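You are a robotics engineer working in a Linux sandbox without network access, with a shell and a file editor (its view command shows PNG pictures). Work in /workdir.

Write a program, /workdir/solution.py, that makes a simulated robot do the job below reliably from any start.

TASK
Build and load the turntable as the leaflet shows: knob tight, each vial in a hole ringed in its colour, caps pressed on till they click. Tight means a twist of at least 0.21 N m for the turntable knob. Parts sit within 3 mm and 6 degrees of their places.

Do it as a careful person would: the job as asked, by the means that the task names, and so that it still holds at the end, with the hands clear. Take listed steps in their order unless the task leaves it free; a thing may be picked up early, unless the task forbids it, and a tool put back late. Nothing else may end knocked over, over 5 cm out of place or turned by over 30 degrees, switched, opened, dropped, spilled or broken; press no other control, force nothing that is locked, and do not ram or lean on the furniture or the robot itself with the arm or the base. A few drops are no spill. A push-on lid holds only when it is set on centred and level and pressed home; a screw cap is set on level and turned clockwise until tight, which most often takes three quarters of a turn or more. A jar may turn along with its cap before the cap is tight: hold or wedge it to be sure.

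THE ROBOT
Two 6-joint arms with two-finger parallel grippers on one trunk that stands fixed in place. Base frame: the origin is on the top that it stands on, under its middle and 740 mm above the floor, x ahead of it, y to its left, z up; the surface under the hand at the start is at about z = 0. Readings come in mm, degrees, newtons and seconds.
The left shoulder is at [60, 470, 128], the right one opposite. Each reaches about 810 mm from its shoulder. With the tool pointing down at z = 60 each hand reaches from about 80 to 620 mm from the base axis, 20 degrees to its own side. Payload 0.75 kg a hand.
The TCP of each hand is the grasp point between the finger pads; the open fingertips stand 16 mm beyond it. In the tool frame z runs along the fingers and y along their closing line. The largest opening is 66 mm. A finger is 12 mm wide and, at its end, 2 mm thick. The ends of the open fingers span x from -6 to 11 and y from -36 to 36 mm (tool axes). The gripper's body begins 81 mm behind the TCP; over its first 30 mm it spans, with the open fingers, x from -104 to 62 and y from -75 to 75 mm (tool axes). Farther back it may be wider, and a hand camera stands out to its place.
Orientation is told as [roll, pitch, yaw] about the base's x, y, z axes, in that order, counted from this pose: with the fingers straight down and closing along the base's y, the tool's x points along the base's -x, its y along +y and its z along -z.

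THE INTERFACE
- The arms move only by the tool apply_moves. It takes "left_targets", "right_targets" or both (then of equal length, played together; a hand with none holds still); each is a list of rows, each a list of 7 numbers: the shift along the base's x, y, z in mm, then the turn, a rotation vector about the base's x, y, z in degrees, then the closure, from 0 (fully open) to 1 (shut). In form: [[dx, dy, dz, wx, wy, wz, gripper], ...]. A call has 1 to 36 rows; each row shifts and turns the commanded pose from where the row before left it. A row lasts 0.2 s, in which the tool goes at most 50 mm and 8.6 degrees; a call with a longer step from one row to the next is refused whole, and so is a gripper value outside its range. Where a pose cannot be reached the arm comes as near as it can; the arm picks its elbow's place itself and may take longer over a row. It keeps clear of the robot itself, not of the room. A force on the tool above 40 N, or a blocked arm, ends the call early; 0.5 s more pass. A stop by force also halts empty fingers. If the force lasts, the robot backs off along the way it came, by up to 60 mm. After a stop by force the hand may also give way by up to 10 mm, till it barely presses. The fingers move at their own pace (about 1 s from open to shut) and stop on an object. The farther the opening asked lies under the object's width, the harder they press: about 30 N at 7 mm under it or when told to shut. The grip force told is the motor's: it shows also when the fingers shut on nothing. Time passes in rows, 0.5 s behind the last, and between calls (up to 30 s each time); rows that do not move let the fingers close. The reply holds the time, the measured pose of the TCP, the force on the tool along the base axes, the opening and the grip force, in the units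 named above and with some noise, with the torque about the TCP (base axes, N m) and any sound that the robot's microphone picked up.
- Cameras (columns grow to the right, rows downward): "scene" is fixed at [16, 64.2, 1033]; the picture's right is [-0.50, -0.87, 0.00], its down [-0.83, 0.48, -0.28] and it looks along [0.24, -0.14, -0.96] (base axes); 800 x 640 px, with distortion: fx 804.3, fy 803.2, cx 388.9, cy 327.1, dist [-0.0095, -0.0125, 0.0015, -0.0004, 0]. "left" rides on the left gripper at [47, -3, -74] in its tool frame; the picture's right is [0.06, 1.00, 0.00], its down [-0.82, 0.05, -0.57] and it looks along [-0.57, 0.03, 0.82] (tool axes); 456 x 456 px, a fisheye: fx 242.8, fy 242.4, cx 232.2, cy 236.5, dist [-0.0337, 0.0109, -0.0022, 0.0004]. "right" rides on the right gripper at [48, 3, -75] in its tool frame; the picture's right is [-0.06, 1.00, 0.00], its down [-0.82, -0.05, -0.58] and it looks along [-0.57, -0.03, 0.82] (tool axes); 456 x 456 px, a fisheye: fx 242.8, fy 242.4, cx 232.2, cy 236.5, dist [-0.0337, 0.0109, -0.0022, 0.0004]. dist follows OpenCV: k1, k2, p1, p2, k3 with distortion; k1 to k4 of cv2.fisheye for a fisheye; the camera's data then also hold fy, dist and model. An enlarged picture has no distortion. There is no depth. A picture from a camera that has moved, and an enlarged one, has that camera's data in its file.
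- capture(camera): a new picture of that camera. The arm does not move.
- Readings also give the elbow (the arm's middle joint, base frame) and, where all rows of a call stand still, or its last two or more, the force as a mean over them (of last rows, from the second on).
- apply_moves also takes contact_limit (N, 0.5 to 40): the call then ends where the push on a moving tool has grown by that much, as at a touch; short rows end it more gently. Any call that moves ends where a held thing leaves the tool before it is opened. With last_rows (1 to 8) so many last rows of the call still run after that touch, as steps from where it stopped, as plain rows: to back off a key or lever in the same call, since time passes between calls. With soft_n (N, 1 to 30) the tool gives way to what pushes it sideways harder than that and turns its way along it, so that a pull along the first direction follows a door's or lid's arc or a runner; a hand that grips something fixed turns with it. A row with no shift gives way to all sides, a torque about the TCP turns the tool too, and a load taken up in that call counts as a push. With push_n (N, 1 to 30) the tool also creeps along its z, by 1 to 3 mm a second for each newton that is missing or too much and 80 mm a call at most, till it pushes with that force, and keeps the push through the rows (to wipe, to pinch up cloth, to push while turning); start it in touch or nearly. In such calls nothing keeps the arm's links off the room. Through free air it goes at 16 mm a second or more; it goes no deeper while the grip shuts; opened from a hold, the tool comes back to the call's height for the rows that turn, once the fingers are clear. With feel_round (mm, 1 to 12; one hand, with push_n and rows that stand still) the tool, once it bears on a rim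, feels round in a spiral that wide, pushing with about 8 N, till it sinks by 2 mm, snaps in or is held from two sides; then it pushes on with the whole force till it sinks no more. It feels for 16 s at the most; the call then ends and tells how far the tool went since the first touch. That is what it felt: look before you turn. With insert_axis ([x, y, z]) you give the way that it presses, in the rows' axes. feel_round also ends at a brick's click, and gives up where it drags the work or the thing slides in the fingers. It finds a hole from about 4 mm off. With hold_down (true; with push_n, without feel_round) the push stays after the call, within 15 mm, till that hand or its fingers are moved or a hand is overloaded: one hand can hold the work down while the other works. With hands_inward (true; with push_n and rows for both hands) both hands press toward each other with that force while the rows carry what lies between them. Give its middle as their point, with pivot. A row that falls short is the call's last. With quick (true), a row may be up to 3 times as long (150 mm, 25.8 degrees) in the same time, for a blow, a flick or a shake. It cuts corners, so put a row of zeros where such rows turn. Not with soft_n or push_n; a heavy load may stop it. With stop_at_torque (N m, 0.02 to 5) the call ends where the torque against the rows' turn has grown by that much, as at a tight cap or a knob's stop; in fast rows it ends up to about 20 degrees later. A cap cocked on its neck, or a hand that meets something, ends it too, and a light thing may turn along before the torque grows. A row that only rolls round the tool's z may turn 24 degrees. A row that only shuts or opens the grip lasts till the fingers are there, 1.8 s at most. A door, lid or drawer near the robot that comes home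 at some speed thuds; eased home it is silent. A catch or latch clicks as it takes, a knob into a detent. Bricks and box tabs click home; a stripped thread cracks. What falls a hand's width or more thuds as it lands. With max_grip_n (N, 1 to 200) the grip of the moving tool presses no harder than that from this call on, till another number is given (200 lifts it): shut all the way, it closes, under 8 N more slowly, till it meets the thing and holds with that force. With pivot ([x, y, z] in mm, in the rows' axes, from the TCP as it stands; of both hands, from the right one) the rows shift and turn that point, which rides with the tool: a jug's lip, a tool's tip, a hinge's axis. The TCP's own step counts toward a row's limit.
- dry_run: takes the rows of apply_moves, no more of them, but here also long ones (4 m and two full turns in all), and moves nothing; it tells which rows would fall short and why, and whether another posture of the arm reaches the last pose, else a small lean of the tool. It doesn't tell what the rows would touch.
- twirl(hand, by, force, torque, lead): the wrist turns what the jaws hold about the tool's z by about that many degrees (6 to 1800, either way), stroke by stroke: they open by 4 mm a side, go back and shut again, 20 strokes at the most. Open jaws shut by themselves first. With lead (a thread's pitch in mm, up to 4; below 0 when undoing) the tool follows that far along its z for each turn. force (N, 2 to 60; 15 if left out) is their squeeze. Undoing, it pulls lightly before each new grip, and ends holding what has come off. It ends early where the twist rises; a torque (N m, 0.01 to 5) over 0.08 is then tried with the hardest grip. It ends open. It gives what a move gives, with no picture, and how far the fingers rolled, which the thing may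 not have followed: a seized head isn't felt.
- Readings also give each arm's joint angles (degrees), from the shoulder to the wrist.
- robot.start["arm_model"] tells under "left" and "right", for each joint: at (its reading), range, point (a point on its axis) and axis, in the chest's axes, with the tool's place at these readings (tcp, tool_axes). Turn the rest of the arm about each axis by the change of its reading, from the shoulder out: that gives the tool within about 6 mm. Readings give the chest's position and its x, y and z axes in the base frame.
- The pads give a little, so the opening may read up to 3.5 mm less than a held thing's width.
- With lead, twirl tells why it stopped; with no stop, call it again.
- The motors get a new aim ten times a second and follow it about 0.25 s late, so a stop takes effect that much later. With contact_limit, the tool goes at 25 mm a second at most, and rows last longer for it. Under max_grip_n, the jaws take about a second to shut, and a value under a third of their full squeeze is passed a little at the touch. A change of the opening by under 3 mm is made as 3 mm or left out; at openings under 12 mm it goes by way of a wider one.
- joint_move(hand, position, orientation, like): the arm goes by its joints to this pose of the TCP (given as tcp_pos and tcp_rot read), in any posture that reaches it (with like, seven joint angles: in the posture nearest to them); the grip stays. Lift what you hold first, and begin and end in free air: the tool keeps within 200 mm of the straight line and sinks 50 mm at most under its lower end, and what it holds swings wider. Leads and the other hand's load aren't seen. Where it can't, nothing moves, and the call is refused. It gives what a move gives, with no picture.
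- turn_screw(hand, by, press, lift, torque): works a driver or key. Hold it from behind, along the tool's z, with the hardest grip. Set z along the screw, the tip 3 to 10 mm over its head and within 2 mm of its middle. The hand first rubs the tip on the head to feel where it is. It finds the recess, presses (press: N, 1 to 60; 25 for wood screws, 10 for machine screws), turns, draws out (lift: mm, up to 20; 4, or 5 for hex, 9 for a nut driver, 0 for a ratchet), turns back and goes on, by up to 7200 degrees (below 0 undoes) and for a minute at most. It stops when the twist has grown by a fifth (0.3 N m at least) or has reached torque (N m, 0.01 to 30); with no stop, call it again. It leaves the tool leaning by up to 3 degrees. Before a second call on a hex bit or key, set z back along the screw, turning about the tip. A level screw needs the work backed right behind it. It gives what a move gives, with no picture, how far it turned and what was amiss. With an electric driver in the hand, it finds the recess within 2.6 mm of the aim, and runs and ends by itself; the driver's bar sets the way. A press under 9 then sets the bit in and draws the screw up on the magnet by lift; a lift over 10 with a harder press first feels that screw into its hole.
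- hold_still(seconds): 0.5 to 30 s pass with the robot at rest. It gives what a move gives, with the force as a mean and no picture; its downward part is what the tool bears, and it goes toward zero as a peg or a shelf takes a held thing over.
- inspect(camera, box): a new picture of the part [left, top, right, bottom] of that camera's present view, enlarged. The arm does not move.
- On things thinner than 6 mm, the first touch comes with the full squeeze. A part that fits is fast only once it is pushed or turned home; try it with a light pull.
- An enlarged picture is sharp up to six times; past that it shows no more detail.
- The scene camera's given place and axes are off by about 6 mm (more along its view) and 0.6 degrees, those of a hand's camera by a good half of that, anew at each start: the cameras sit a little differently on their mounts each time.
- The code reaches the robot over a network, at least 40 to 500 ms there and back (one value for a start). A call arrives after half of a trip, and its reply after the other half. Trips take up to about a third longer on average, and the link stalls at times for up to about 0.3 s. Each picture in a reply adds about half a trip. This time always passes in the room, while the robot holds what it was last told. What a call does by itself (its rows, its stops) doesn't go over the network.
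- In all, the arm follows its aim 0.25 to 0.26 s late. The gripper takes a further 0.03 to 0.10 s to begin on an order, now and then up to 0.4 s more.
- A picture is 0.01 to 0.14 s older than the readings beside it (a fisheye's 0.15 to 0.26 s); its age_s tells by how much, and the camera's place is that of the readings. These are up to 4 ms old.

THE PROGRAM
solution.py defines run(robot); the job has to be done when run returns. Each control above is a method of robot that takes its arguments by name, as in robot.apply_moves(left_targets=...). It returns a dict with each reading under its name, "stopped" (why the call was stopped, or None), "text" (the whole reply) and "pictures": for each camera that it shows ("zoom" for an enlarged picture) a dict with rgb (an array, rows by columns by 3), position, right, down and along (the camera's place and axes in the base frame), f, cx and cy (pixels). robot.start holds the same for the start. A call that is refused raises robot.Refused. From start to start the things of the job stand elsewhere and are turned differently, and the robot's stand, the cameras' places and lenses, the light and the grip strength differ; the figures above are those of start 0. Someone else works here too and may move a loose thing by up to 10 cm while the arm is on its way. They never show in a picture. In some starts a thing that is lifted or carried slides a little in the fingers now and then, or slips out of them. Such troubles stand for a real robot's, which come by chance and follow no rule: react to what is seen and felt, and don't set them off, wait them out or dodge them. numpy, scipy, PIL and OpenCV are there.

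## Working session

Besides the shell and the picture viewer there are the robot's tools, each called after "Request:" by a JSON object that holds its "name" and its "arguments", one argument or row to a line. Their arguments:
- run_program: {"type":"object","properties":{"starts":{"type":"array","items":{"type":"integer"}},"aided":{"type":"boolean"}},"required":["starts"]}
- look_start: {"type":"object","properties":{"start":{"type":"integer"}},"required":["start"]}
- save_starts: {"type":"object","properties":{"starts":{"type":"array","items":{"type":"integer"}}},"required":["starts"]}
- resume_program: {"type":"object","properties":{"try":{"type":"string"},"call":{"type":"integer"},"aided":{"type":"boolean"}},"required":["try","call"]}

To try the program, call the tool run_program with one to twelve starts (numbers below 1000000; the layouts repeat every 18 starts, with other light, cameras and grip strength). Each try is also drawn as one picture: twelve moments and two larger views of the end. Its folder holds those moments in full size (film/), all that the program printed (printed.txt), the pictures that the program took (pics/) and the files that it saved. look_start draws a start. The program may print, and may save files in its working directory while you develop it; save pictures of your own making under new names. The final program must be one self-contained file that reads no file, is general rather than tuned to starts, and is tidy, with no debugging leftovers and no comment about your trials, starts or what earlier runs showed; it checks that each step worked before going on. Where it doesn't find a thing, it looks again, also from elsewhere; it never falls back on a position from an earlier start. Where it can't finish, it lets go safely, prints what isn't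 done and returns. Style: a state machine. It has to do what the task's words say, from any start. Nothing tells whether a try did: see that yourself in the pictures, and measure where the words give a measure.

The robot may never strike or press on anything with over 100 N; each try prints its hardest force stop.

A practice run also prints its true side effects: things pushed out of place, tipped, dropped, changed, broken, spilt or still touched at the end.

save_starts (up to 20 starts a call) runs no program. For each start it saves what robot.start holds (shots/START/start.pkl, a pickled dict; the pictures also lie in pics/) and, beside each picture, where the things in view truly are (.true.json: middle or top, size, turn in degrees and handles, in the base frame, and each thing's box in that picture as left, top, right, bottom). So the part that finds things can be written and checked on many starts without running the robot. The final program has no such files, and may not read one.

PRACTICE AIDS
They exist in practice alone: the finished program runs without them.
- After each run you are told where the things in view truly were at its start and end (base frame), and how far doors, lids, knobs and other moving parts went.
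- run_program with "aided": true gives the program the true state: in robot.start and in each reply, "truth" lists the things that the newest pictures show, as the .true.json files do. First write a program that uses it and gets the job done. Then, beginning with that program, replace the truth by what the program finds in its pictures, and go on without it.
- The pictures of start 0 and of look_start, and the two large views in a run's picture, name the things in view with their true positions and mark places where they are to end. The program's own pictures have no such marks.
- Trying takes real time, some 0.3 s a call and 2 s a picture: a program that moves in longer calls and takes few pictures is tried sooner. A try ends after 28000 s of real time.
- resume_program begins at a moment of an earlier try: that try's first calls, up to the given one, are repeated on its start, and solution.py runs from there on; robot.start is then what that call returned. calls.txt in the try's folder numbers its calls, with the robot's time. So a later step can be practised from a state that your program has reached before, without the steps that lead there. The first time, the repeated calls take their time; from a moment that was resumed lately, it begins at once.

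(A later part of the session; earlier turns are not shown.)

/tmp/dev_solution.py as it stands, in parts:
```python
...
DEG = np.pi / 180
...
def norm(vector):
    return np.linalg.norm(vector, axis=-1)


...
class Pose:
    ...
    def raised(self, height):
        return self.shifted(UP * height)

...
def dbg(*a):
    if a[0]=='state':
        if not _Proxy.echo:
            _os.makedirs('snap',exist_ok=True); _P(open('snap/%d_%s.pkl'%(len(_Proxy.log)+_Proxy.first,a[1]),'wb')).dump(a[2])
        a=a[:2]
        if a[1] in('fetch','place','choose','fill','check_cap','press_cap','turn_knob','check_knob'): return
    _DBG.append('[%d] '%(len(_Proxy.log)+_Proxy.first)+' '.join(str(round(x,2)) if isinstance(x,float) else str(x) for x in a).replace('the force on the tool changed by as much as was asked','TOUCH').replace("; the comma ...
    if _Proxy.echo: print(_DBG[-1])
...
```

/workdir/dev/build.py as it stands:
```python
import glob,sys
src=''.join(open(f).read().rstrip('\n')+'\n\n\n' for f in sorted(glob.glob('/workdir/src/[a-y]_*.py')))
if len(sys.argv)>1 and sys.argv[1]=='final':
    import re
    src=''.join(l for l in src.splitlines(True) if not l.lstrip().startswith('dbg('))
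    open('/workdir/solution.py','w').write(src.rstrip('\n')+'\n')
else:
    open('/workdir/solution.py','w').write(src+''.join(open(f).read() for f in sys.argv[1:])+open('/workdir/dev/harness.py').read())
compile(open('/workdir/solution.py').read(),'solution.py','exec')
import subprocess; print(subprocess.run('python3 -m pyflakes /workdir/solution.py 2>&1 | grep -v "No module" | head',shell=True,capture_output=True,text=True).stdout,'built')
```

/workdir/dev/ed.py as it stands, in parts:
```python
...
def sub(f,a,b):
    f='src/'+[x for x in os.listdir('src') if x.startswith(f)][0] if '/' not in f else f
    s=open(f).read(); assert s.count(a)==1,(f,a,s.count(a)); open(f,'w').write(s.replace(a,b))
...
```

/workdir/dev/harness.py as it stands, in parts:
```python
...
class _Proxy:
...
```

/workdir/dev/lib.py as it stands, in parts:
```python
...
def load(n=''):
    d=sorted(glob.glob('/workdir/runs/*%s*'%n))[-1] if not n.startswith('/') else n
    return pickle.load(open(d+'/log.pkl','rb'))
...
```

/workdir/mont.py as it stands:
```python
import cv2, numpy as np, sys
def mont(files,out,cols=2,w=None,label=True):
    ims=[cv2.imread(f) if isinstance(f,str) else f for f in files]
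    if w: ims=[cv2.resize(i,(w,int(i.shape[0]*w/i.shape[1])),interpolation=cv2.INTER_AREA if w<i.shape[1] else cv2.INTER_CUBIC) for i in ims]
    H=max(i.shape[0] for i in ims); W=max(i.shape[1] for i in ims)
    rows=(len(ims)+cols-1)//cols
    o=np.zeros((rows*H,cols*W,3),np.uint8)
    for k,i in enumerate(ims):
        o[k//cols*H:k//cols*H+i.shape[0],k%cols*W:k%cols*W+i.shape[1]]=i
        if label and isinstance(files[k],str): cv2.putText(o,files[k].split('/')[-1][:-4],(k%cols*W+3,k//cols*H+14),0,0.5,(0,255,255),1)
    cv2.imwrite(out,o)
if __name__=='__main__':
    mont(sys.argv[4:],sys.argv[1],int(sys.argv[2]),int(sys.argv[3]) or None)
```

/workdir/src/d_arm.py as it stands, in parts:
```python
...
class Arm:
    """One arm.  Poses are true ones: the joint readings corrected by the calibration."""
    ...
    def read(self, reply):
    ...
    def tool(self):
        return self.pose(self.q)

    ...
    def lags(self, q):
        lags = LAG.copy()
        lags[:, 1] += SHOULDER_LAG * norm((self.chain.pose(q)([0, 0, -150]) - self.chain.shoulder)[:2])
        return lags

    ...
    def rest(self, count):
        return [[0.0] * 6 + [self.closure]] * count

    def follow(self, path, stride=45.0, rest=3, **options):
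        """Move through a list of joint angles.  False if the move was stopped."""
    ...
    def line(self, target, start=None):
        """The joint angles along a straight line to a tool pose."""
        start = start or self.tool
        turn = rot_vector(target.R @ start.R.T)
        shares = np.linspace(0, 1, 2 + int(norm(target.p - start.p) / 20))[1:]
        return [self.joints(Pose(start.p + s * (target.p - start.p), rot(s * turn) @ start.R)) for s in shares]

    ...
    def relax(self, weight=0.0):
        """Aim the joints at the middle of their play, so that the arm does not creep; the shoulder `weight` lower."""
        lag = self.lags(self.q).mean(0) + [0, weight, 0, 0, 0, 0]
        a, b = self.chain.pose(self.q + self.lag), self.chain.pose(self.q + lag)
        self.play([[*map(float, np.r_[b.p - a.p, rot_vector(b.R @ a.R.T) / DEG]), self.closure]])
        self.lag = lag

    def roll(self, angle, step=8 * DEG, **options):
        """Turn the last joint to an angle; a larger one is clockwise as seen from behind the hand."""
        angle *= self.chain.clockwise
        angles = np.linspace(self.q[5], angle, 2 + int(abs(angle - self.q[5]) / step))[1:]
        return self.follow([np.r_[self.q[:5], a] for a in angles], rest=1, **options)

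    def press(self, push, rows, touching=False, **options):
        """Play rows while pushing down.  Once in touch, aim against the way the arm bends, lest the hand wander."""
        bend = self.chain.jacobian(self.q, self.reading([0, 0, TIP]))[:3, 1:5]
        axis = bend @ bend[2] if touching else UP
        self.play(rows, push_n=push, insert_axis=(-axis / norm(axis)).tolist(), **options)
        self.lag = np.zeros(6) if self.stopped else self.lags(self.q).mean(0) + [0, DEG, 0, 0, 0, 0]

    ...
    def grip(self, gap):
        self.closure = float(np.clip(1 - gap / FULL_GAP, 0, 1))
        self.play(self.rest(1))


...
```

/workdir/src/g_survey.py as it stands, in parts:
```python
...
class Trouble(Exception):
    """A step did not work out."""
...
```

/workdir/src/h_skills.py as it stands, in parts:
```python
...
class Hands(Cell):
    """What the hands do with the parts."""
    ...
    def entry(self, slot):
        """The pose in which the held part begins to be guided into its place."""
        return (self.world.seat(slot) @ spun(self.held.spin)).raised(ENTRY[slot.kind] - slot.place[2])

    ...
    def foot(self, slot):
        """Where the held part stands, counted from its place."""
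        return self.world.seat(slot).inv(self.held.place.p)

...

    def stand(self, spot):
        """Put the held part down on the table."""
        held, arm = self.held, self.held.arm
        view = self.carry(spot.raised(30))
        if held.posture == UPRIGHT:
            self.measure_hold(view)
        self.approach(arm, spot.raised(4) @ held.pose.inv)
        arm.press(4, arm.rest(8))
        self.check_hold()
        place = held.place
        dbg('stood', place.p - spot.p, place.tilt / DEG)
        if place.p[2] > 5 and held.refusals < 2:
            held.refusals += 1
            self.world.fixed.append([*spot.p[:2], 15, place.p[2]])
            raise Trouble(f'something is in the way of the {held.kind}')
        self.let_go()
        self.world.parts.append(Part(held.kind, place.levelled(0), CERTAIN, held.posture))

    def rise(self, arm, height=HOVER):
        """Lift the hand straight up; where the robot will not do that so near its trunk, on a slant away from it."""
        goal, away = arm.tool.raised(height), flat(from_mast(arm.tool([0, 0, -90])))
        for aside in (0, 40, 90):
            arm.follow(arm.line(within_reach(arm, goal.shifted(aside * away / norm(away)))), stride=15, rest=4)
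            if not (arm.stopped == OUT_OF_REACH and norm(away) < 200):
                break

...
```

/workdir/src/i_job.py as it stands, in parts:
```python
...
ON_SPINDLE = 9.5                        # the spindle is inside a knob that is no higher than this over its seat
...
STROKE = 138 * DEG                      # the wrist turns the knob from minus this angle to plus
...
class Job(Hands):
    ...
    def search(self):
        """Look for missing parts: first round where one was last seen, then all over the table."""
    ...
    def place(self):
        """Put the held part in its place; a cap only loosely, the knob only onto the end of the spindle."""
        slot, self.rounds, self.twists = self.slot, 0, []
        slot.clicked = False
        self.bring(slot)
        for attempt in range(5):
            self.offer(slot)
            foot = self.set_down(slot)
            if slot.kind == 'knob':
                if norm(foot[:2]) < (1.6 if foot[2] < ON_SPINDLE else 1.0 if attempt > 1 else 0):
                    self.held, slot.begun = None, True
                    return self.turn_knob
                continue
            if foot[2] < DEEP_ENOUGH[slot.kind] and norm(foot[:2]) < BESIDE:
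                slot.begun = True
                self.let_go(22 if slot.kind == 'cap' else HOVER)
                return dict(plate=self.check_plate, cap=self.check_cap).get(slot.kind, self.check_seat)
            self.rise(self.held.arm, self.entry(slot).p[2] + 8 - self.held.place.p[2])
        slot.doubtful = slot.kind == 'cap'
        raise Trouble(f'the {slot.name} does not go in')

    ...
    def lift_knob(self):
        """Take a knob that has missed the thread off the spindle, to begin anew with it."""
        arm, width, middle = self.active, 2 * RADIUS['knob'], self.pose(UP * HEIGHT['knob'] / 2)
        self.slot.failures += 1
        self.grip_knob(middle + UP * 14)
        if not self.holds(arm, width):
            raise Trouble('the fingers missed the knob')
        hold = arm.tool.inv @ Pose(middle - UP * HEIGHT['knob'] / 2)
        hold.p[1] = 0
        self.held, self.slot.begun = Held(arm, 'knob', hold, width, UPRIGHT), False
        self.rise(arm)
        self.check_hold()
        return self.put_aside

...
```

```bash
cd /workdir; ls runs/079_start212/pics | grep png | sort -n | awk -F_ '$1>=185 && $1<=290' | tr '\n' ' '; python3 - <<'E'
import glob,cv2,json,os,numpy as np,sys
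sys.path.insert(0,'/workdir')
from mont import mont
fs=sorted(glob.glob('runs/079_start212/pics/*.png'),key=lambda f:int(os.path.basename(f).split('_')[0]))
ims=[]
for f in fs:
    n=int(os.path.basename(f).split('_')[0])
    if 188<=n<=286 and 'zoom' not in f:
        j=json.load(open(f[:-4]+'.json'))
        print(n,np.round(j['position']),np.round(j['along'],2))
        im=cv2.imread(f); cv2.putText(im,os.path.basename(f),(4,20),0,.7,(0,255,255),2); ims.append(im)
mont(ims,'v/a.png',5,340)
E
```

```text
192_left.png 194_left.png 207_left.png 210_right.png 211_zoom.png 220_right.png 222_right.png 223_zoom.png 237_right.png 238_zoom.png 246_right.png 247_zoom.png 249_right.png 253_right.png 254_zoom.png 273_right.png 274_zoom.png 284_right.png 285_zoom.png 192 [316.  62. 186.] [-0.48 -0.35 -0.8 ]
194 [317.  65. 179.] [-0.48 -0.36 -0.8 ]
207 [316.  67. 189.] [-0.46 -0.39 -0.8 ]
210 [113.  12. 143.] [ 0.15  0.56 -0.81]
220 [258.  -9. 190.] [ 0.24  0.53 -0.81]
222 [258.  -9. 186.] [ 0.23  0.53 -0.82]
237 [258. -10. 173.] [ 0.23  0.51 -0.83]
246 [254. -10. 186.] [ 0.25  0.51 -0.83]
249 [254. -10. 167.] [ 0.25  0.51 -0.82]
253 [364. -26. 162.] [ 0.57  0.34 -0.75]
273 [338. -96. 150.] [ 0.49  0.48 -0.72]
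284 [ 162. -120.  126.] [ 0.2   0.61 -0.76]
```

View /workdir/v/a.png

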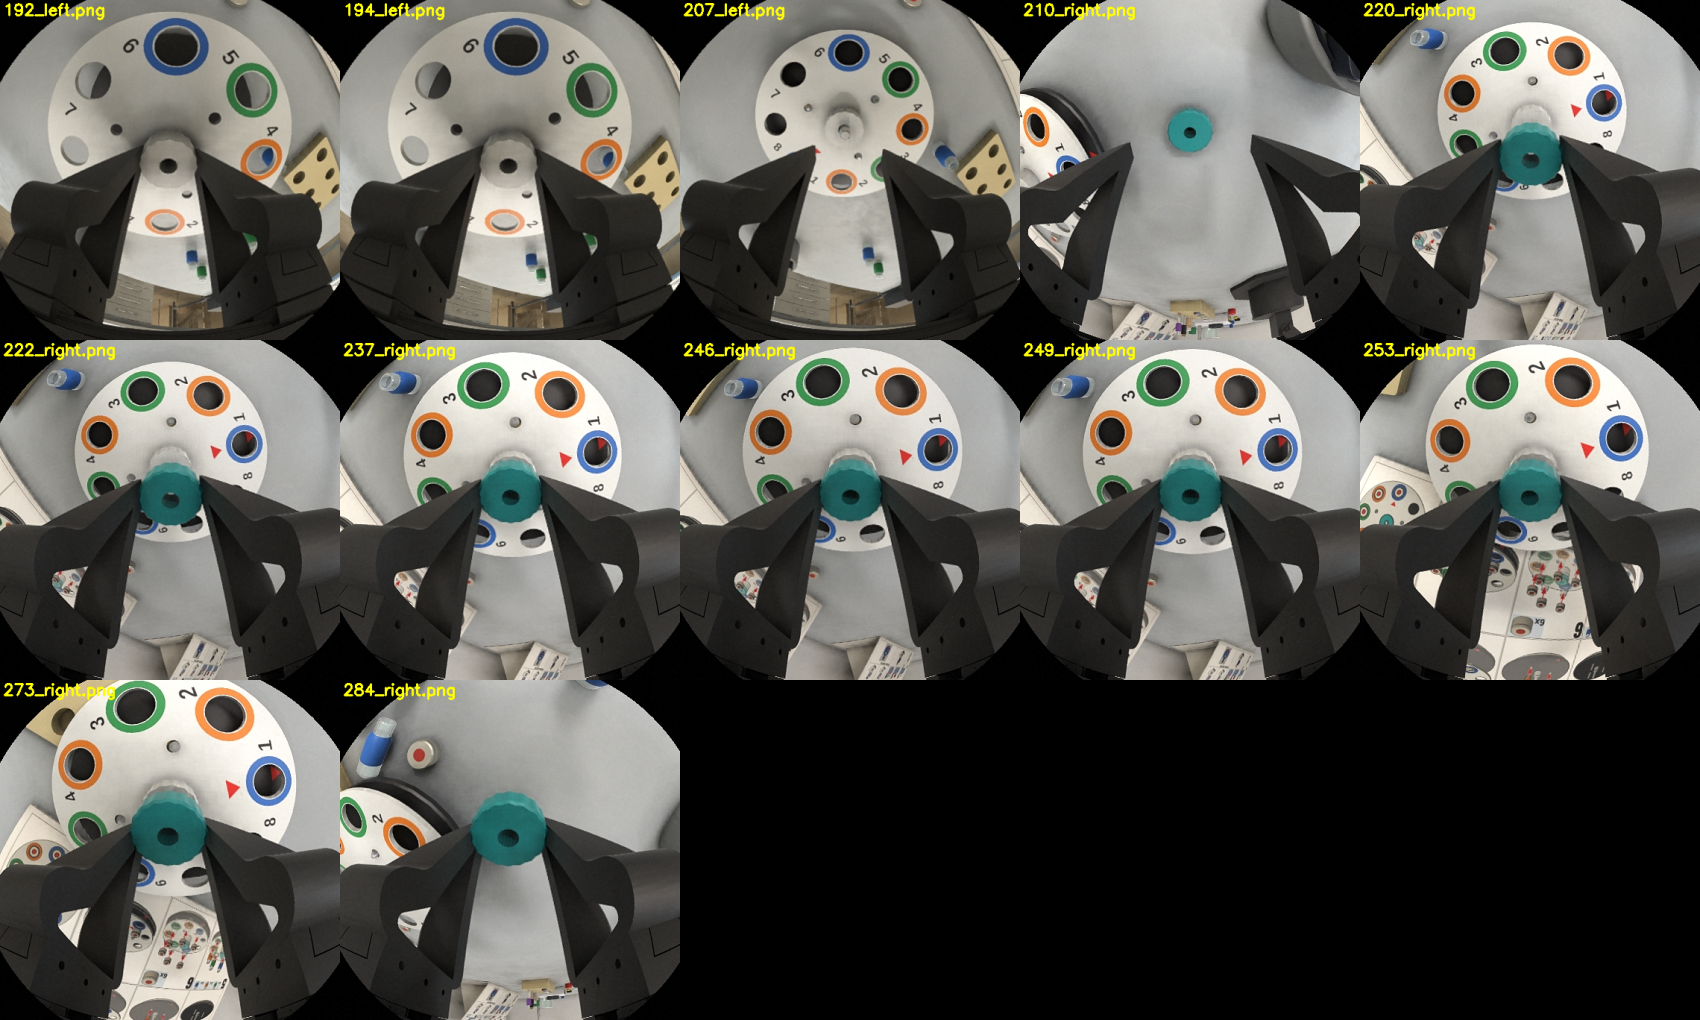

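```bash
cd /workdir; cp solution.py bak/final_v11.py; python3 dev/build.py; grep -n "dbg(" src/h_skills.py src/i_job.py | cut -c1-200
```

```text
 built
src/h_skills.py:51:            dbg('locate plate', fit.pose.p - part.pose.p, fit.share, fit.count)
src/h_skills.py:57:            dbg('locate', part.kind, fit.pose.p - poses[0].p, fit.share, fit.count)
src/h_skills.py:76:            dbg('touch', arm.tool.p - tool.p, arm.force)
src/h_skills.py:87:            dbg('settle', error)
src/h_skills.py:112:        dbg('gripped', arm.gap, arm.squeeze)
src/h_skills.py:145:        dbg('hold', (fit.pose.p - guess.p) @ axes, rot_vector(fit.pose.R @ guess.R.T) @ axes / DEG, fit.share, fit.count)
src/h_skills.py:156:        dbg('turntable', (fit.pose @ lift.inv).p - world.base.p, rot_vector(fit.pose.R @ world.base.R.T) / DEG, fit.share, fit.count)
src/h_skills.py:158:        dbg('TURNED' if turned else 'quiet', wrap(arrow_angle(view, fit.pose, 75, BASE_TOP) or 0) / DEG)
src/h_skills.py:181:            dbg('search turntable', fit and fit.pose.p)
src/h_skills.py:194:        dbg('under', inside.sum(), len(inside), outside.sum(), len(outside))
src/h_skills.py:207:            dbg('align', miss, turn / DEG, height)
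src/h_skills.py:275:        dbg('bear', foot, self.held.arm.stopped, self.held.arm.force, self.held.arm.heard)
src/h_skills.py:282:        dbg('entry', self.foot(slot), arm.stopped, arm.force)
src/h_skills.py:289:                dbg('sought', self.foot(slot), arm.stopped, arm.force, arm.heard)
src/h_skills.py:303:        dbg('stood', place.p - spot.p, place.tilt / DEG)
src/h_skills.py:338:        dbg('pinched', plan.arm.gap, plan.arm.squeeze, plan.arm.force, plan.arm.heard)
src/h_skills.py:354:            dbg('dragged', arm.tool.p - start, aimed, rot_vector(arm.tool.R @ (self.world.base.R @ plan.hand.R).T) / DEG, arm.force, arm.gap, arm.heard)
src/h_skills.py:358:        dbg('dragged', arm.tool.p - start, arm.force, arm.heard)
src/h_skills.py:388:        dbg('in place', self.world.seat(slot).inv(fit.pose.p), fit.share, fit.count, self.leaning(slot, fit.pose))
src/i_job.py:72:        dbg('cal', [(calibration.count(a), np.degrees(a.offsets)) for a in self.arms])
src/i_job.py:80:        dbg('found', {k: len(self.world.of_kind(k)) for k in NEEDED})
src/i_job.py:103:                dbg('== salvage', self.part.kind, self.part.posture, '->', self.plan.posture, self.plan.arm.side, self.plan.width, np.arccos(-self.plan.hand.R[2, 2]) / DEG, self.plan.
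src/i_job.py:110:                dbg('==', slot.name, self.plan.arm.side, np.arccos(-self.plan.hand.R[2, 2]) / DEG, self.plan.cost, self.part.pose.p)
src/i_job.py:117:        dbg('search', self.searches, world.lacking(), world.last_seen)
src/i_job.py:142:                    dbg('== relay', slot.name, part.kind, self.plan.arm.side, self.plan.cost, part.pose.p, spot.p)
src/i_job.py:199:            dbg('== straighten', plan.arm.side, plan.cost, plan.hand.R[:, 1], np.arccos(-plan.hand.R[2, 2]) / DEG)
src/i_job.py:212:        dbg('== draw near', shortfall(world, plan.arm, SPARE), plan.arm.side, plan.cost, np.arccos(-plan.hand.R[2, 2]) / DEG)
src/i_job.py:285:            dbg('press', 4, arm.tool(lowest) - top.p, arm.force, arm.heard, arm.stopped)
src/i_job.py:290:            dbg('press', push, arm.tool(lowest) - top.p, arm.force, arm.heard, arm.stopped)
src/i_job.py:305:        dbg('stroke', arm.torque[2], arm.gap, self.world.seat(self.slot).inv(arm.tool.p), arm.stopped)
src/i_job.py:356:            dbg('twist %.2f' % arm.torque[2], arm.stopped, arm.heard, self.world.seat(self.slot).inv(arm.tool.p), arm.gap)
src/i_job.py:419:            dbg('state', state.__name__, self)
src/i_job.py:424:                dbg('TROUBLE', trouble, self.active.stopped, self.active.heard, '' if isinstance(trouble, Trouble) else _tb.format_exc())
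```

Request:
{"name": "run_program", "arguments": {
  "starts": [212]
}}

```text
start 212: the program ran to its end; ended at 1145 s after 655 calls; force stops 0; side effects: none; picture: runs/080_start212/film.png
truly, at the start (base frame, mm): turntable base middle [281.0, 36.0, 35.0], turned -100.0 degrees; brass spacer middle [114.0, 142.0, 8.0], turned 61.0 degrees; brass spacer middle [218.0, 168.0, 8.0], turned -156.0 degrees; brass spacer middle [406.0, 108.0, 8.0], turned 89.0 degrees; hole plate middle [249.0, 293.0, 9.0], turned 98.0 degrees; blue banded vial middle [321.0, -85.0, 23.0], turned -1.0 degrees; orange banded vial middle [261.0, -232.0, 23.0], turned 169.0 degrees; green banded vial middle [209.0, -191.0, 23.0], turned -105.0 degrees; orange banded vial middle [464.0, -319.0, 23.0], turned -80.0 degrees; green banded vial middle [70.0, -211.0, 23.0], turned -169.0 degrees; blue banded vial middle [108.0, -147.0, 23.0], turned -140.0 degrees; turntable knob middle [131.0, 61.0, 8.0], turned 51.0 degrees; snap cap middle [422.0, 156.0, 6.0], turned -94.0 degrees; snap cap middle [262.0, -189.0, 6.0], turned -167.0 degrees; snap cap middle [284.0, -288.0, 6.0], turned 70.0 degrees; snap cap middle [451.0, -265.0, 6.0], turned -20.0 degrees
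truly, at the end (base frame, mm): turntable base middle [281.0, 36.0, 35.0], turned -101.0 degrees; hole plate middle [281.0, 36.0, 49.0], turned -102.0 degrees; blue banded vial middle [220.0, 49.0, 47.0], turned 25.0 degrees; orange banded vial middle [230.0, 2.0, 47.0], turned -171.0 degrees; green banded vial middle [268.0, -25.0, 47.0], turned -101.0 degrees; orange banded vial middle [315.0, -17.0, 47.0], turned -32.0 degrees; green banded vial middle [342.0, 24.0, 47.0], turned 118.0 degrees; blue banded vial middle [333.0, 70.0, 47.0], turned -139.0 degrees; turntable knob middle [281.0, 36.0, 66.0], turned 19.0 degrees; snap cap middle [315.0, -17.0, 68.0], turned -106.0 degrees; snap cap middle [230.0, 2.0, 67.0], turned -163.0 degrees; snap cap middle [342.0, 24.0, 67.0], turned 102.0 degrees; snap cap middle [333.0, 70.0, 67.0], turned 27.0 degrees; snap cap middle [268.0, -25.0, 67.0], turned -36.0 degrees; snap cap middle [220.0, 49.0, 67.0], turned -148.0 degrees; gas inlet tube middle [321.0, 520.0, 54.0], turned -90.0 degrees
fetch: the spacer slipped out of the fingers
The turntable is built and loaded.
calls 655 real 502
```

```bash
cd /workdir; python3 - <<'E'
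import glob,os,json,numpy as np
fs=sorted((f for f in glob.glob('runs/079_start212/pics/*.png') if not os.path.basename(f).startswith('000')),key=lambda f:int(os.path.basename(f).split('_')[0]))
calls=[l.split() for l in open('runs/079_start212/calls.txt')]
k=0
for c in calls:
    s=''
    if c[3] in('capture','inspect'):
        j=json.load(open(fs[k][:-4]+'.json')); s=os.path.basename(fs[k])+' '+str(np.round(j['position'],1)); k+=1
    if 160<=int(c[0])<=222: print(*c,s)
E
grep -n -A28 "== knob" runs/080_start212/dbg.txt | cut -c1-170
```

```text
160 306.9 s apply_moves 
161 306.9 s capture 192_left.png [315.7  61.7 185.8]
162 308.8 s apply_moves 
163 308.8 s capture 194_left.png [316.9  65.2 179. ]
164 310.7 s apply_moves 
165 312.5 s apply_moves 
166 314.2 s apply_moves 
167 316.0 s apply_moves 
168 317.8 s apply_moves 
169 321.9 s apply_moves 
170 324.9 s apply_moves 
171 331.9 s apply_moves 
172 332.8 s apply_moves 
173 335.6 s apply_moves 
174 335.7 s capture 207_left.png [315.6  66.9 189. ]
175 339.9 s apply_moves 
176 345.3 s apply_moves 
177 345.4 s capture 210_right.png [113.4  11.9 143.1]
178 345.7 s inspect 211_zoom.png [113.4  11.9 143.1]
179 347.9 s apply_moves 
180 350.9 s apply_moves 
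181 352.9 s apply_moves 
182 354.8 s apply_moves 
183 356.0 s apply_moves 
184 358.6 s apply_moves 
185 362.2 s apply_moves 
186 362.3 s capture 220_right.png [258.3  -9.1 189.9]
187 364.1 s apply_moves 
188 364.2 s capture 222_right.png [258.   -8.7 186.5]
189 364.3 s inspect 223_zoom.png [258.   -8.7 186.5]
190 366.2 s apply_moves 
191 368.0 s apply_moves 
192 369.8 s apply_moves 
193 371.5 s apply_moves 
194 373.3 s apply_moves 
195 375.1 s apply_moves 
196 376.9 s apply_moves 
197 378.6 s apply_moves 
198 380.4 s apply_moves 
199 382.2 s apply_moves 
200 385.2 s apply_moves 
201 386.9 s apply_moves 
202 387.0 s capture 237_right.png [257.8 -10.3 172.8]
203 387.1 s inspect 238_zoom.png [257.8 -10.2 172.8]
204 389.0 s apply_moves 
205 390.8 s apply_moves 
206 392.6 s apply_moves 
207 393.9 s apply_moves 
208 396.9 s apply_moves 
209 398.7 s apply_moves 
210 398.7 s capture 246_right.png [254.3  -9.7 185.6]
211 398.9 s inspect 247_zoom.png [254.3  -9.7 185.6]
212 400.8 s apply_moves 
213 400.8 s capture 249_right.png [254.  -10.3 167.2]
214 402.0 s apply_moves 
215 404.4 s apply_moves 
216 407.9 s apply_moves 
217 407.9 s capture 253_right.png [363.8 -25.7 162.4]
218 408.0 s inspect 254_zoom.png [363.8 -25.7 162.4]
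219 409.5 s apply_moves 
220 410.6 s apply_moves 
221 412.0 s apply_moves 
222 414.1 s apply_moves 
93:[186] == knob right 0.0 0.01 [129.6  61.5  -0.0]
94-[190] examine knob [129.4  61.2   8.0] 0 0.83 92 [129.1  61.2   0.9] -0.0
95-[193] settle [ 1.0 -1.1 -3.2]
96-[194] settle [-0.4 -0.0  1.2]
97-[195] gripped 30.7 28.5
98-[198] turntable [ 0.2 -0.7 -0.1] [0.2 0.6 0.2] 0.99 183
99-[201] hold [0.3 0.1 2.5] [0.5 0.4 0.0] 0.82 71
100-[201] turntable [-0.0  0.1  0.1] [0.0 0.1 0.0] 0.98 180
101-[201] align [ 3.5 -0.4] 2.17 16.94
102-[202] align [0.1 0.7] 0.2 7.21
103-[203] align [-0.4  1.0] 0.11 5.32
104-[204] align [0.0 0.2] 0.09 4.21
105-[205] entry [ 0.7 -0.1  9.6]  [0.1 1.6 0.2]
106-[206] bear [ 0.7 -0.4  8.1]  [-0.5  0.0 10.1] 
107-[208] stroke 0.05 30.7 [-0.3  1.1 30.0] 
108-[212] turntable [-0.0 -0.2 -0.0] [-0.1 -0.5 -0.1] 0.9 189
109-[213] in place [-0.1 -0.2  7.9] 0.86 80 0.2
110-[214] settle [-0.7 -1.0 -2.0]
111-[215] settle [-0.2 -0.3 -0.2]
112-[218] stroke 0.06 30.7 [-0.0  0.0 28.7] 
113-[222] turntable [ 0.1  0.0 -0.0] [-0.0 -0.0  0.0] 0.93 188
114-[223] in place [-0.0 -0.2  6.7] 0.84 80 0.16
115-[226] stroke 0.02 29.4 [-0.6  0.5 29.5] 
116-[230] turntable [-0.1 -0.1  0.1] [ 0.0  0.0 -0.0] 0.94 189
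117-[231] in place [-0.2 -0.3  6.0] 0.86 80 0.34
118-[232] settle [-0.2  0.7 -0.7]
119-[235] stroke 0.01 30.7 [-0.5 -0.2 26.2] 
120-[239] turntable [0.3 0.3 0.0] [ 0.0 -0.0  0.1] 0.92 188
121-[240] in place [-0.1 -0.1  4.8] 0.85 80 0.09
```

```bash
cd /workdir; python3 - <<'E'
import glob,re,numpy as np
rows=[]
for f in sorted(glob.glob('runs/0[4-8]*/dbg.txt')):
    L=open(f).read().splitlines(); on=False
    for i,l in enumerate(L):
        if '] ==' in l: on='== knob' in l
        if on and ' bear ' in l:
            v=np.array(re.search(r'bear \[([^\]]*)\]',l)[1].split(),float)
            nxt=next((m for m in L[i+1:i+14] if 'stroke' in m or ' hold ' in m or 'TROUBLE' in m),'')
            inp=next((m for m in L[i+1:i+8] if 'in place' in m),'')
            z=re.search(r'in place \[([^\]]*)\]',inp)
            rows.append((f.split('/')[1],l.split(']')[0],np.hypot(*v[:2]),v[2],'stroke' in nxt,float(z[1].split()[2]) if z and 'stroke' in nxt else np.nan))
a=np.array([r[2:] for r in rows],float)
print(len(a)); ok=a[:,2]>0
print('lateral pct',np.percentile(a[ok,0],[50,90,99,100]),'z',np.percentile(a[ok,1],[0,1,10,50,90,99,100]))
print('seen z',np.nanpercentile(a[ok,3],[0,1,10,50,90,99,100]))
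for r in rows:
    if not r[4] or r[2]>1.25 or r[3]>9.2 or r[5]>9: print(r[0],r[1],'%.1f %.1f'%r[2:4],r[4],r[5])
E
cat > solution.py <<'E'
def run(robot):
    print({k: v for k, v in robot.start.items() if k.startswith('right') or k in ('stopped', 'heard')})
    print(robot.start['text'][:600])
E
```

```text
Traceback (most recent call last):
  File "<stdin>", line 8, in <module>
TypeError: 'NoneType' object is not subscriptable
```

Request:
{"name": "resume_program", "arguments": {
  "try": "runs/079_start212",
  "call": 199
}}

```text
start 212: the program ran to its end; ended at 382 s after 0 calls; force stops 0; side effects: tt knob is still touched; picture: runs/081_start212/film.png
truly, at the start (base frame, mm): turntable base middle [281.0, 36.0, 35.0], turned -100.0 degrees; brass spacer middle [114.0, 142.0, 8.0], turned 61.0 degrees; brass spacer middle [218.0, 168.0, 8.0], turned -156.0 degrees; brass spacer middle [406.0, 108.0, 8.0], turned 89.0 degrees; hole plate middle [249.0, 293.0, 9.0], turned 98.0 degrees; blue banded vial middle [321.0, -85.0, 23.0], turned -1.0 degrees; orange banded vial middle [261.0, -232.0, 23.0], turned 169.0 degrees; green banded vial middle [209.0, -191.0, 23.0], turned -105.0 degrees; orange banded vial middle [464.0, -319.0, 23.0], turned -80.0 degrees; green banded vial middle [70.0, -211.0, 23.0], turned -169.0 degrees; blue banded vial middle [108.0, -147.0, 23.0], turned -140.0 degrees; turntable knob middle [131.0, 61.0, 8.0], turned 51.0 degrees; snap cap middle [422.0, 156.0, 6.0], turned -94.0 degrees; snap cap middle [262.0, -189.0, 6.0], turned -167.0 degrees; snap cap middle [284.0, -288.0, 6.0], turned 70.0 degrees; snap cap middle [451.0, -265.0, 6.0], turned -20.0 degrees
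truly, at the end (base frame, mm): turntable base middle [281.0, 36.0, 35.0], turned -100.0 degrees; brass spacer middle [275.0, 70.0, 32.0], turned 66.0 degrees; brass spacer middle [264.0, 7.0, 32.0], turned 147.0 degrees; brass spacer middle [315.0, 30.0, 32.0], turned 123.0 degrees; hole plate middle [280.0, 37.0, 49.0], turned -101.0 degrees; blue banded vial middle [321.0, -85.0, 23.0], turned -1.0 degrees; orange banded vial middle [261.0, -232.0, 23.0], turned 169.0 degrees; green banded vial middle [209.0, -191.0, 23.0], turned -105.0 degrees; orange banded vial middle [464.0, -319.0, 23.0], turned -80.0 degrees; green banded vial middle [70.0, -211.0, 23.0], turned -169.0 degrees; blue banded vial middle [108.0, -147.0, 23.0], turned -140.0 degrees; turntable knob middle [281.0, 38.0, 76.0], turned 40.0 degrees; snap cap middle [422.0, 156.0, 6.0], turned -94.0 degrees; snap cap middle [262.0, -189.0, 6.0], turned -167.0 degrees; snap cap middle [284.0, -288.0, 6.0], turned 70.0 degrees; snap cap middle [451.0, -265.0, 6.0], turned -20.0 degrees
{'stopped': None, 'right_tcp_pos': [277.9, 39.5, 92.1], 'right_tcp_rot': [1.9, -0.9, 65.4], 'right_contact_force': [-2.9, -7.5, 3.3], 'right_mean force': [-2.52, -7.17, 3.46], 'right_wrist_torque': [0.01, -0.02, 0.0], 'right_finger_gap': 30.7, 'right_grasp_force': 29.0, 'right_joint angles': [66.2, 44.0, 0.0, 48.1, 1.9, 87.1, 0.6], 'right_elbow': [161.0, -240.0, 303.1], "right joints allow a turn about the tool's z of": [170.0, -170.0]}
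t: 382.2
left_tcp_pos: [247.4, 448.1, 250.5]
left_tcp_rot: [-1.6, 0.2, -6.4]
left_contact_force: [1.0, 0.0, -0.4]
left_mean force: [0.41, -0.31, -0.07]
left_wrist_torque: [-0.02, -0.03, -0.03]
left_finger_gap: 38.8
left_grasp_force: 0.1
left_joint angles: [4.9, -32.0, 0.0, 115.0, 1.6, 97.3, -1.4]
left_elbow: [-48.0, 479.1, 414.0]
right_tcp_pos: [277.9, 39.5, 92.1]
right_tcp_rot: [1.9, -0.9, 65.4]
right_contact_force: [-2.9, -7.5, 3.3]
right_mean force: [-2.52, -7.17, 3.46]
right_wrist_torque: [0.01, -0.02, 0.0]
right_finger_gap: 30.7
right_grasp_force: 29.0
right_joint angles: [66.2, 44.0, 0.0
```

Request:
{"name": "resume_program", "arguments": {
  "try": "runs/079_start212",
  "call": 200
}}

```text
start 212: the program ran to its end; ended at 385 s after 0 calls; force stops 0; side effects: tt knob is still touched; picture: runs/082_start212/film.png
truly, at the start (base frame, mm): turntable base middle [281.0, 36.0, 35.0], turned -100.0 degrees; brass spacer middle [114.0, 142.0, 8.0], turned 61.0 degrees; brass spacer middle [218.0, 168.0, 8.0], turned -156.0 degrees; brass spacer middle [406.0, 108.0, 8.0], turned 89.0 degrees; hole plate middle [249.0, 293.0, 9.0], turned 98.0 degrees; blue banded vial middle [321.0, -85.0, 23.0], turned -1.0 degrees; orange banded vial middle [261.0, -232.0, 23.0], turned 169.0 degrees; green banded vial middle [209.0, -191.0, 23.0], turned -105.0 degrees; orange banded vial middle [464.0, -319.0, 23.0], turned -80.0 degrees; green banded vial middle [70.0, -211.0, 23.0], turned -169.0 degrees; blue banded vial middle [108.0, -147.0, 23.0], turned -140.0 degrees; turntable knob middle [131.0, 61.0, 8.0], turned 51.0 degrees; snap cap middle [422.0, 156.0, 6.0], turned -94.0 degrees; snap cap middle [262.0, -189.0, 6.0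], turned -167.0 degrees; snap cap middle [284.0, -288.0, 6.0], turned 70.0 degrees; snap cap middle [451.0, -265.0, 6.0], turned -20.0 degrees
truly, at the end (base frame, mm): turntable base middle [281.0, 36.0, 35.0], turned -100.0 degrees; brass spacer middle [264.0, 7.0, 32.0], turned 147.0 degrees; hole plate middle [280.0, 37.0, 49.0], turned -101.0 degrees; blue banded vial middle [321.0, -85.0, 23.0], turned -1.0 degrees; orange banded vial middle [261.0, -232.0, 23.0], turned 169.0 degrees; green banded vial middle [209.0, -191.0, 23.0], turned -105.0 degrees; orange banded vial middle [464.0, -319.0, 23.0], turned -80.0 degrees; green banded vial middle [70.0, -211.0, 23.0], turned -169.0 degrees; blue banded vial middle [108.0, -147.0, 23.0], turned -140.0 degrees; turntable knob middle [281.0, 38.0, 76.0], turned 39.0 degrees; snap cap middle [422.0, 156.0, 6.0], turned -94.0 degrees; snap cap middle [262.0, -189.0, 6.0], turned -167.0 degrees; snap cap middle [284.0, -288.0, 6.0], turned 70.0 degrees; snap cap middle [451.0, -265.0, 6.0], turned -20.0 degrees; snap cap middle [427.0, 68.0, 6.0], turned -9.0 degrees; snap cap middle [225.0, -128.0, 6.0], turned -160.0 degrees
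{'stopped': None, 'right_tcp_pos': [278.3, 39.6, 91.4], 'right_tcp_rot': [1.9, -0.9, 65.4], 'right_contact_force': [-1.3, -4.2, 6.1], 'right_mean force': [-1.22, -4.21, 5.38], 'right_wrist_torque': [-0.08, 0.02, 0.01], 'right_finger_gap': 30.7, 'right_grasp_force': 29.0, 'right_joint angles': [66.1, 44.0, 0.0, 48.1, 1.8, 86.9, 0.6], 'right_elbow': [162.0, -240.0, 302.1], "right joints allow a turn about the tool's z of": [170.0, -170.0]}
t: 385.2
left_tcp_pos: [247.4, 448.2, 250.6]
left_tcp_rot: [-1.6, 0.2, -6.4]
left_contact_force: [1.0, 0.0, -0.4]
left_mean force: [0.3, -0.19, -0.03]
left_wrist_torque: [-0.02, -0.03, -0.03]
left_finger_gap: 38.8
left_grasp_force: 0.1
left_joint angles: [4.9, -32.0, 0.0, 115.0, 1.6, 97.3, -1.4]
left_elbow: [-48.0, 479.1, 414.0]
right_tcp_pos: [278.3, 39.6, 91.4]
right_tcp_rot: [1.9, -0.9, 65.4]
right_contact_force: [-1.3, -4.2, 6.1]
right_mean force: [-1.22, -4.21, 5.38]
right_wrist_torque: [-0.08, 0.02, 0.01]
right_finger_gap: 30.7
right_grasp_force: 29.0
right_joint angles: [66.1, 44.0, 0.0
```

Request:
{"name": "resume_program", "arguments": {
  "try": "runs/079_start212",
  "call": 201
}}

```text
start 212: the program ran to its end; ended at 387 s after 0 calls; force stops 0; side effects: tt knob is still touched; picture: runs/083_start212/film.png
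truly, at the start (base frame, mm): turntable base middle [281.0, 36.0, 35.0], turned -100.0 degrees; brass spacer middle [114.0, 142.0, 8.0], turned 61.0 degrees; brass spacer middle [218.0, 168.0, 8.0], turned -156.0 degrees; brass spacer middle [406.0, 108.0, 8.0], turned 89.0 degrees; hole plate middle [249.0, 293.0, 9.0], turned 98.0 degrees; blue banded vial middle [321.0, -85.0, 23.0], turned -1.0 degrees; orange banded vial middle [261.0, -232.0, 23.0], turned 169.0 degrees; green banded vial middle [209.0, -191.0, 23.0], turned -105.0 degrees; orange banded vial middle [464.0, -319.0, 23.0], turned -80.0 degrees; green banded vial middle [70.0, -211.0, 23.0], turned -169.0 degrees; blue banded vial middle [108.0, -147.0, 23.0], turned -140.0 degrees; turntable knob middle [131.0, 61.0, 8.0], turned 51.0 degrees; snap cap middle [422.0, 156.0, 6.0], turned -94.0 degrees; snap cap middle [262.0, -189.0, 6.0], turned -167.0 degrees; snap cap middle [284.0, -288.0, 6.0], turned 70.0 degrees; snap cap middle [451.0, -265.0, 6.0], turned -20.0 degrees
truly, at the end (base frame, mm): turntable base middle [278.0, 31.0, 41.0], turned -102.0 degrees; brass spacer middle [260.0, 2.0, 39.0], turned 145.0 degrees; hole plate middle [278.0, 32.0, 55.0], turned -103.0 degrees; blue banded vial middle [321.0, -85.0, 23.0], turned -1.0 degrees; orange banded vial middle [261.0, -232.0, 23.0], turned 169.0 degrees; green banded vial middle [209.0, -191.0, 23.0], turned -105.0 degrees; orange banded vial middle [464.0, -319.0, 23.0], turned -80.0 degrees; green banded vial middle [70.0, -211.0, 23.0], turned -169.0 degrees; blue banded vial middle [108.0, -147.0, 23.0], turned -140.0 degrees; turntable knob middle [278.0, 32.0, 80.0], turned 31.0 degrees; snap cap middle [422.0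, 156.0, 6.0], turned -94.0 degrees; snap cap middle [262.0, -189.0, 6.0], turned -167.0 degrees; snap cap middle [284.0, -288.0, 6.0], turned 70.0 degrees; snap cap middle [451.0, -265.0, 6.0], turned -20.0 degrees; snap cap middle [427.0, 68.0, 6.0], turned -9.0 degrees; snap cap middle [225.0, -128.0, 6.0], turned -160.0 degrees
{'stopped': None, 'right_tcp_pos': [276.1, 34.6, 96.6], 'right_tcp_rot': [2.7, 0.8, 65.6], 'right_contact_force': [-3.1, -6.8, -18.6], 'right_mean force': [-2.91, -7.01, -18.39], 'right_wrist_torque': [0.15, -0.07, 0.0], 'right_finger_gap': 29.4, 'right_grasp_force': 29.0, 'right_joint angles': [65.8, 44.2, 0.0, 46.8, 2.7, 89.9, 0.2], 'right_elbow': [163.0, -240.0, 301.1], "right joints allow a turn about the tool's z of": [170.0, -170.0]}
t: 386.9
left_tcp_pos: [247.4, 448.2, 250.6]
left_tcp_rot: [-1.6, 0.2, -6.4]
left_contact_force: [1.0, 0.0, -0.4]
left_mean force: [0.33, -0.25, -0.06]
left_wrist_torque: [-0.02, -0.02, -0.03]
left_finger_gap: 38.8
left_grasp_force: 0.1
left_joint angles: [4.9, -32.0, 0.0, 115.0, 1.6, 97.3, -1.4]
left_elbow: [-48.0, 479.1, 414.0]
right_tcp_pos: [276.1, 34.6, 96.6]
right_tcp_rot: [2.7, 0.8, 65.6]
right_contact_force: [-3.1, -6.8, -18.6]
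right_mean force: [-2.91, -7.01, -18.39]
right_wrist_torque: [0.15, -0.07, 0.0]
right_finger_gap: 29.4
right_grasp_force: 29.0
right_joint angles: [65.8, 44.2,
```

```bash
cd /workdir; python3 - <<'E'
import glob,re,numpy as np,pickle
np.set_printoptions(precision=1,suppress=True)
rows=[]
for f in sorted(glob.glob('runs/0[5-8]*/dbg.txt')):
    L=open(f).read().splitlines(); on=False
    for i,l in enumerate(L):
        if '] ==' in l: on='== knob' in l
        m=re.search(r'bear \[([^\]]*)\]',l)
        if on and m:
            v=np.array(m[1].split(),float)
            nxt=next((m for m in L[i+1:i+14] if 'stroke' in m or ' hold ' in m or 'TROUBLE' in m),'')
            inp=next((m for m in L[i+1:i+8] if 'in place' in m),'')
            z=re.search(r'in place \[([^\]]*)\]',inp)
            rows.append((f.split('/')[1],l.split(']')[0],np.hypot(*v[:2]),v[2],'stroke' in nxt,float(z[1].split()[2]) if z and 'stroke' in nxt else np.nan))
a=np.array([r[2:] for r in rows],float)
print(len(a)); ok=a[:,2]>0
print('lateral pct',np.percentile(a[ok,0],[50,90,99,100]),'z',np.percentile(a[ok,1],[0,1,10,50,90,99,100]))
print('seen z',np.nanpercentile(a[ok,3],[0,1,10,50,90,99,100]))
for r in rows:
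    if not r[4] or r[2]>1.25 or r[3]>9.2 or r[5]>9:
        s=''
        if not r[4]:
            try:
                st,log=pickle.load(open('runs/'+r[0]+'/calls.pkl','rb')); n=int(r[1][1:]); n0,k,rep=log[n]
                side='left' if 'left_targets' in k else 'right'
                s=(np.array(k[side+'_targets'])[:,:3].sum(0),np.array(rep[side+'_tcp_pos'])-log[n-1][2][side+'_tcp_pos'],rep[side+'_contact_force'])
            except Exception as e: s=repr(e)[:30]
        print(r[0],r[1],'%.1f %.1f'%r[2:4],r[4],r[5],s)
E
```

```text
42
lateral pct [0.7 1.3 1.5 1.5] z [7.8 7.9 8.1 8.4 8.8 9.  9. ]
seen z [6.8 6.8 7.  7.6 7.8 8.4 8.5]
074_start171 [203 1.5 8.9 True 7.6 
074_start172 [188 1.3 8.8 True 7.6 
074_start173 [196 3.0 11.8 False nan (array([ 1.7, -2.2, 30.9]), array([-0.5, -4.3, 11. ]), [0.5, 0.4, -2.0])
074_start176 [200 1.3 8.2 True 8.1 
074_start178 [209 0.6 10.5 False nan (array([ 0.7,  1. , 30.1]), array([ 0.9,  0. , 16.9]), [2.1, 1.9, -0.7])
078_start196 [185 1.4 8.3 True 7.8 
078_start198 [191 2.5 11.9 False nan (array([-1. , -1. , 33.1]), array([-2.8, -5.1, 12.1]), [0.2, -0.2, -2.6])
078_start198 [198 1.3 9.0 True 7.3 
078_start199 [230 1.3 8.2 True 7.6 
078_start200 [215 1.4 12.1 False nan (array([ 0.5, -0.4, 32.1]), array([-0.5, -2.6, 13.3]), [0.5, 1.0, -2.5])
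078_start200 [223 1.5 12.5 False nan (array([ 0.1, -0.4, 31.7]), array([-1.3, -1.4, 11.9]), [1.4, 2.0, -0.2])
078_start202 [219 0.7 10.8 False nan (array([ 0.9,  0.5, 31. ]), array([-0.9, -1. , 11.5]), [0.2, -0.1, -1.6])
078_start203 [225 1.3 8.2 True 7.7 
```

```bash
cd /workdir/dev; python3 - <<'E'
from ed import *
sub('h_skills','''    def stand(self, spot):
''','''    def comes_off(self, arm):
        """Pull lightly at the gripped knob.  Where the thread has taken it, ease down again."""
        start = arm.tool
        arm.follow(arm.line(start.raised(10)), stride=5, rest=4)
        free = arm.tool.p[2] - start.p[2] > 4.5
        dbg('pulled', arm.tool.p - start.p, arm.force, free)
        if not free:
            arm.press(4, arm.rest(8))
        return free

    def stand(self, spot):
''')
sub('i_job','''                if norm(foot[:2]) < (1.6 if foot[2] < ON_SPINDLE else 1.0 if attempt > 1 else 0):
''','''                centred = norm(foot[:2]) < (1.6 if foot[2] < ON_SPINDLE else 1.0 if attempt > 1 else 0)
                if centred or not self.comes_off(arm):
''')
sub('i_job','''        slot, self.rounds, self.twists = self.slot, 0, []
        slot.clicked = False
''','''        slot, arm, self.rounds, self.twists = self.slot, self.held.arm, 0, []
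        slot.clicked = False
''')
sub('i_job','''self.rise(self.held.arm, self.entry(slot).p[2] + 8''','''self.rise(arm, self.entry(slot).p[2] + 8''')
sub('i_job','''            raise Trouble('the fingers missed the knob')
''','''            raise Trouble('the fingers missed the knob')
        if not self.comes_off(arm):
            return self.turn_knob
''')
E
cat ed.py | head -20; cat > x3.py <<'E'
def run(robot):
    class R:
        Refused=robot.Refused
        def __getattr__(s,n): return getattr(robot,n)
    r=R(); st=dict(robot.start)
    import pickle
    first=pickle.load(open('/workdir/runs/080_start212/calls.pkl','rb'))[0]
    st.setdefault('arm_model',first['arm_model']); st['pictures']=first['pictures']; r.start=st
    side='right' if st['right_grasp_force']>10 else 'left'
    arm=Arm(r,side); arm.closure=1.0; arm.lag=arm.lags(arm.q).mean(0)+[0,DEG,0,0,0,0]
    _Proxy.echo=True
    p=arm.tool.p
    free=Hands.comes_off(None,arm); print(arm.tool.p-p,arm.force)
    if not free:
        arm.relax(.6*DEG); print(arm.roll(STROKE,stop_at_torque=.15),arm.tool.p-p,arm.force,arm.torque); arm.relax(); arm.grip(44)
E
cd ..; python3 dev/build.py dev/x3.py; ls runs/078_start202/calls.pkl runs/078_start200/calls.pkl
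```

```text
import os; os.chdir('/workdir')
def sub(f,a,b):
    f='src/'+[x for x in os.listdir('src') if x.startswith(f)][0] if '/' not in f else f
    s=open(f).read(); assert s.count(a)==1,(f,a,s.count(a)); open(f,'w').write(s.replace(a,b))
def between(f,a,b,new):
    f='src/'+[x for x in os.listdir('src') if x.startswith(f)][0] if '/' not in f else f
    s=open(f).read(); i=s.index(a); j=s.index(b,i) if b else len(s); open(f,'w').write(s[:i]+new+s[j:])
 built
runs/078_start200/calls.pkl
runs/078_start202/calls.pkl
```

Request:
{"name": "resume_program", "arguments": {
  "try": "runs/079_start212",
  "call": 200
}}

```text
start 212: the program ran to its end; ended at 388 s after 1 calls; force stops 0; side effects: tt knob is still touched; picture: runs/084_start212/film.png
truly, at the start (base frame, mm): turntable base middle [281.0, 36.0, 35.0], turned -100.0 degrees; brass spacer middle [114.0, 142.0, 8.0], turned 61.0 degrees; brass spacer middle [218.0, 168.0, 8.0], turned -156.0 degrees; brass spacer middle [406.0, 108.0, 8.0], turned 89.0 degrees; hole plate middle [249.0, 293.0, 9.0], turned 98.0 degrees; blue banded vial middle [321.0, -85.0, 23.0], turned -1.0 degrees; orange banded vial middle [261.0, -232.0, 23.0], turned 169.0 degrees; green banded vial middle [209.0, -191.0, 23.0], turned -105.0 degrees; orange banded vial middle [464.0, -319.0, 23.0], turned -80.0 degrees; green banded vial middle [70.0, -211.0, 23.0], turned -169.0 degrees; blue banded vial middle [108.0, -147.0, 23.0], turned -140.0 degrees; turntable knob middle [131.0, 61.0, 8.0], turned 51.0 degrees; snap cap middle [422.0, 156.0, 6.0], turned -94.0 degrees; snap cap middle [262.0, -189.0, 6.0], turned -167.0 degrees; snap cap middle [284.0, -288.0, 6.0], turned 70.0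 degrees; snap cap middle [451.0, -265.0, 6.0], turned -20.0 degrees
truly, at the end (base frame, mm): turntable base middle [281.0, 36.0, 35.0], turned -101.0 degrees; brass spacer middle [264.0, 6.0, 32.0], turned 146.0 degrees; hole plate middle [280.0, 37.0, 49.0], turned -101.0 degrees; blue banded vial middle [321.0, -85.0, 23.0], turned -1.0 degrees; orange banded vial middle [261.0, -232.0, 23.0], turned 169.0 degrees; green banded vial middle [209.0, -191.0, 23.0], turned -105.0 degrees; orange banded vial middle [464.0, -319.0, 23.0], turned -80.0 degrees; green banded vial middle [70.0, -211.0, 23.0], turned -169.0 degrees; blue banded vial middle [108.0, -147.0, 23.0], turned -140.0 degrees; turntable knob middle [280.0, 36.0, 80.0], turned 33.0 degrees; snap cap middle [422.0, 156.0, 6.0], turned -94.0 degrees; snap cap middle [262.0, -189.0, 6.0], turned -167.0 degrees; snap cap middle [284.0, -288.0, 6.0], turned 70.0 degrees; snap cap middle [451.0, -265.0, 6.0], turned -20.0 degrees; snap cap middle [427.0, 68.0, 6.0], turned -9.0 degrees; snap cap middle [225.0, -128.0, 6.0], turned -160.0 degrees
[1] pulled [-0.6 -0.4  5.2] [ 1.3  2.1 -1.2] True
[-0.6 -0.4  5.2] [ 1.3  2.1 -1.2]
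calls 1 real 1
```

```bash
cd /workdir; python3 - <<'E'
import glob,re,numpy as np,pickle
np.set_printoptions(precision=1,suppress=True)
out=[]
for f in sorted(glob.glob('runs/07[4-8]*/calls.pkl')):
    st,log=pickle.load(open(f,'rb'))
    for n,k,r in log:
        if n!='apply_moves' or isinstance(r,str) or 'push_n' in k: continue
        side='left' if 'left_targets' in k else 'right'
        s=np.array(k[side+'_targets'])[:,:3].sum(0); p=r[side+'_tcp_pos']
        if s[2]>12 and np.hypot(*s[:2])<12 and 80<p[2]<150 and r[side+'_finger_gap']<60: out.append([r[side+'_contact_force'][2],r[side+'_finger_gap']])
a=np.array(out); print(len(a),np.percentile(a[:,0],[0,.5,2,10,50,90,100]))
E
```

```text
1166 [-3.8 -3.4 -3.1 -2.6 -1.9 -0.8  2.2]
```

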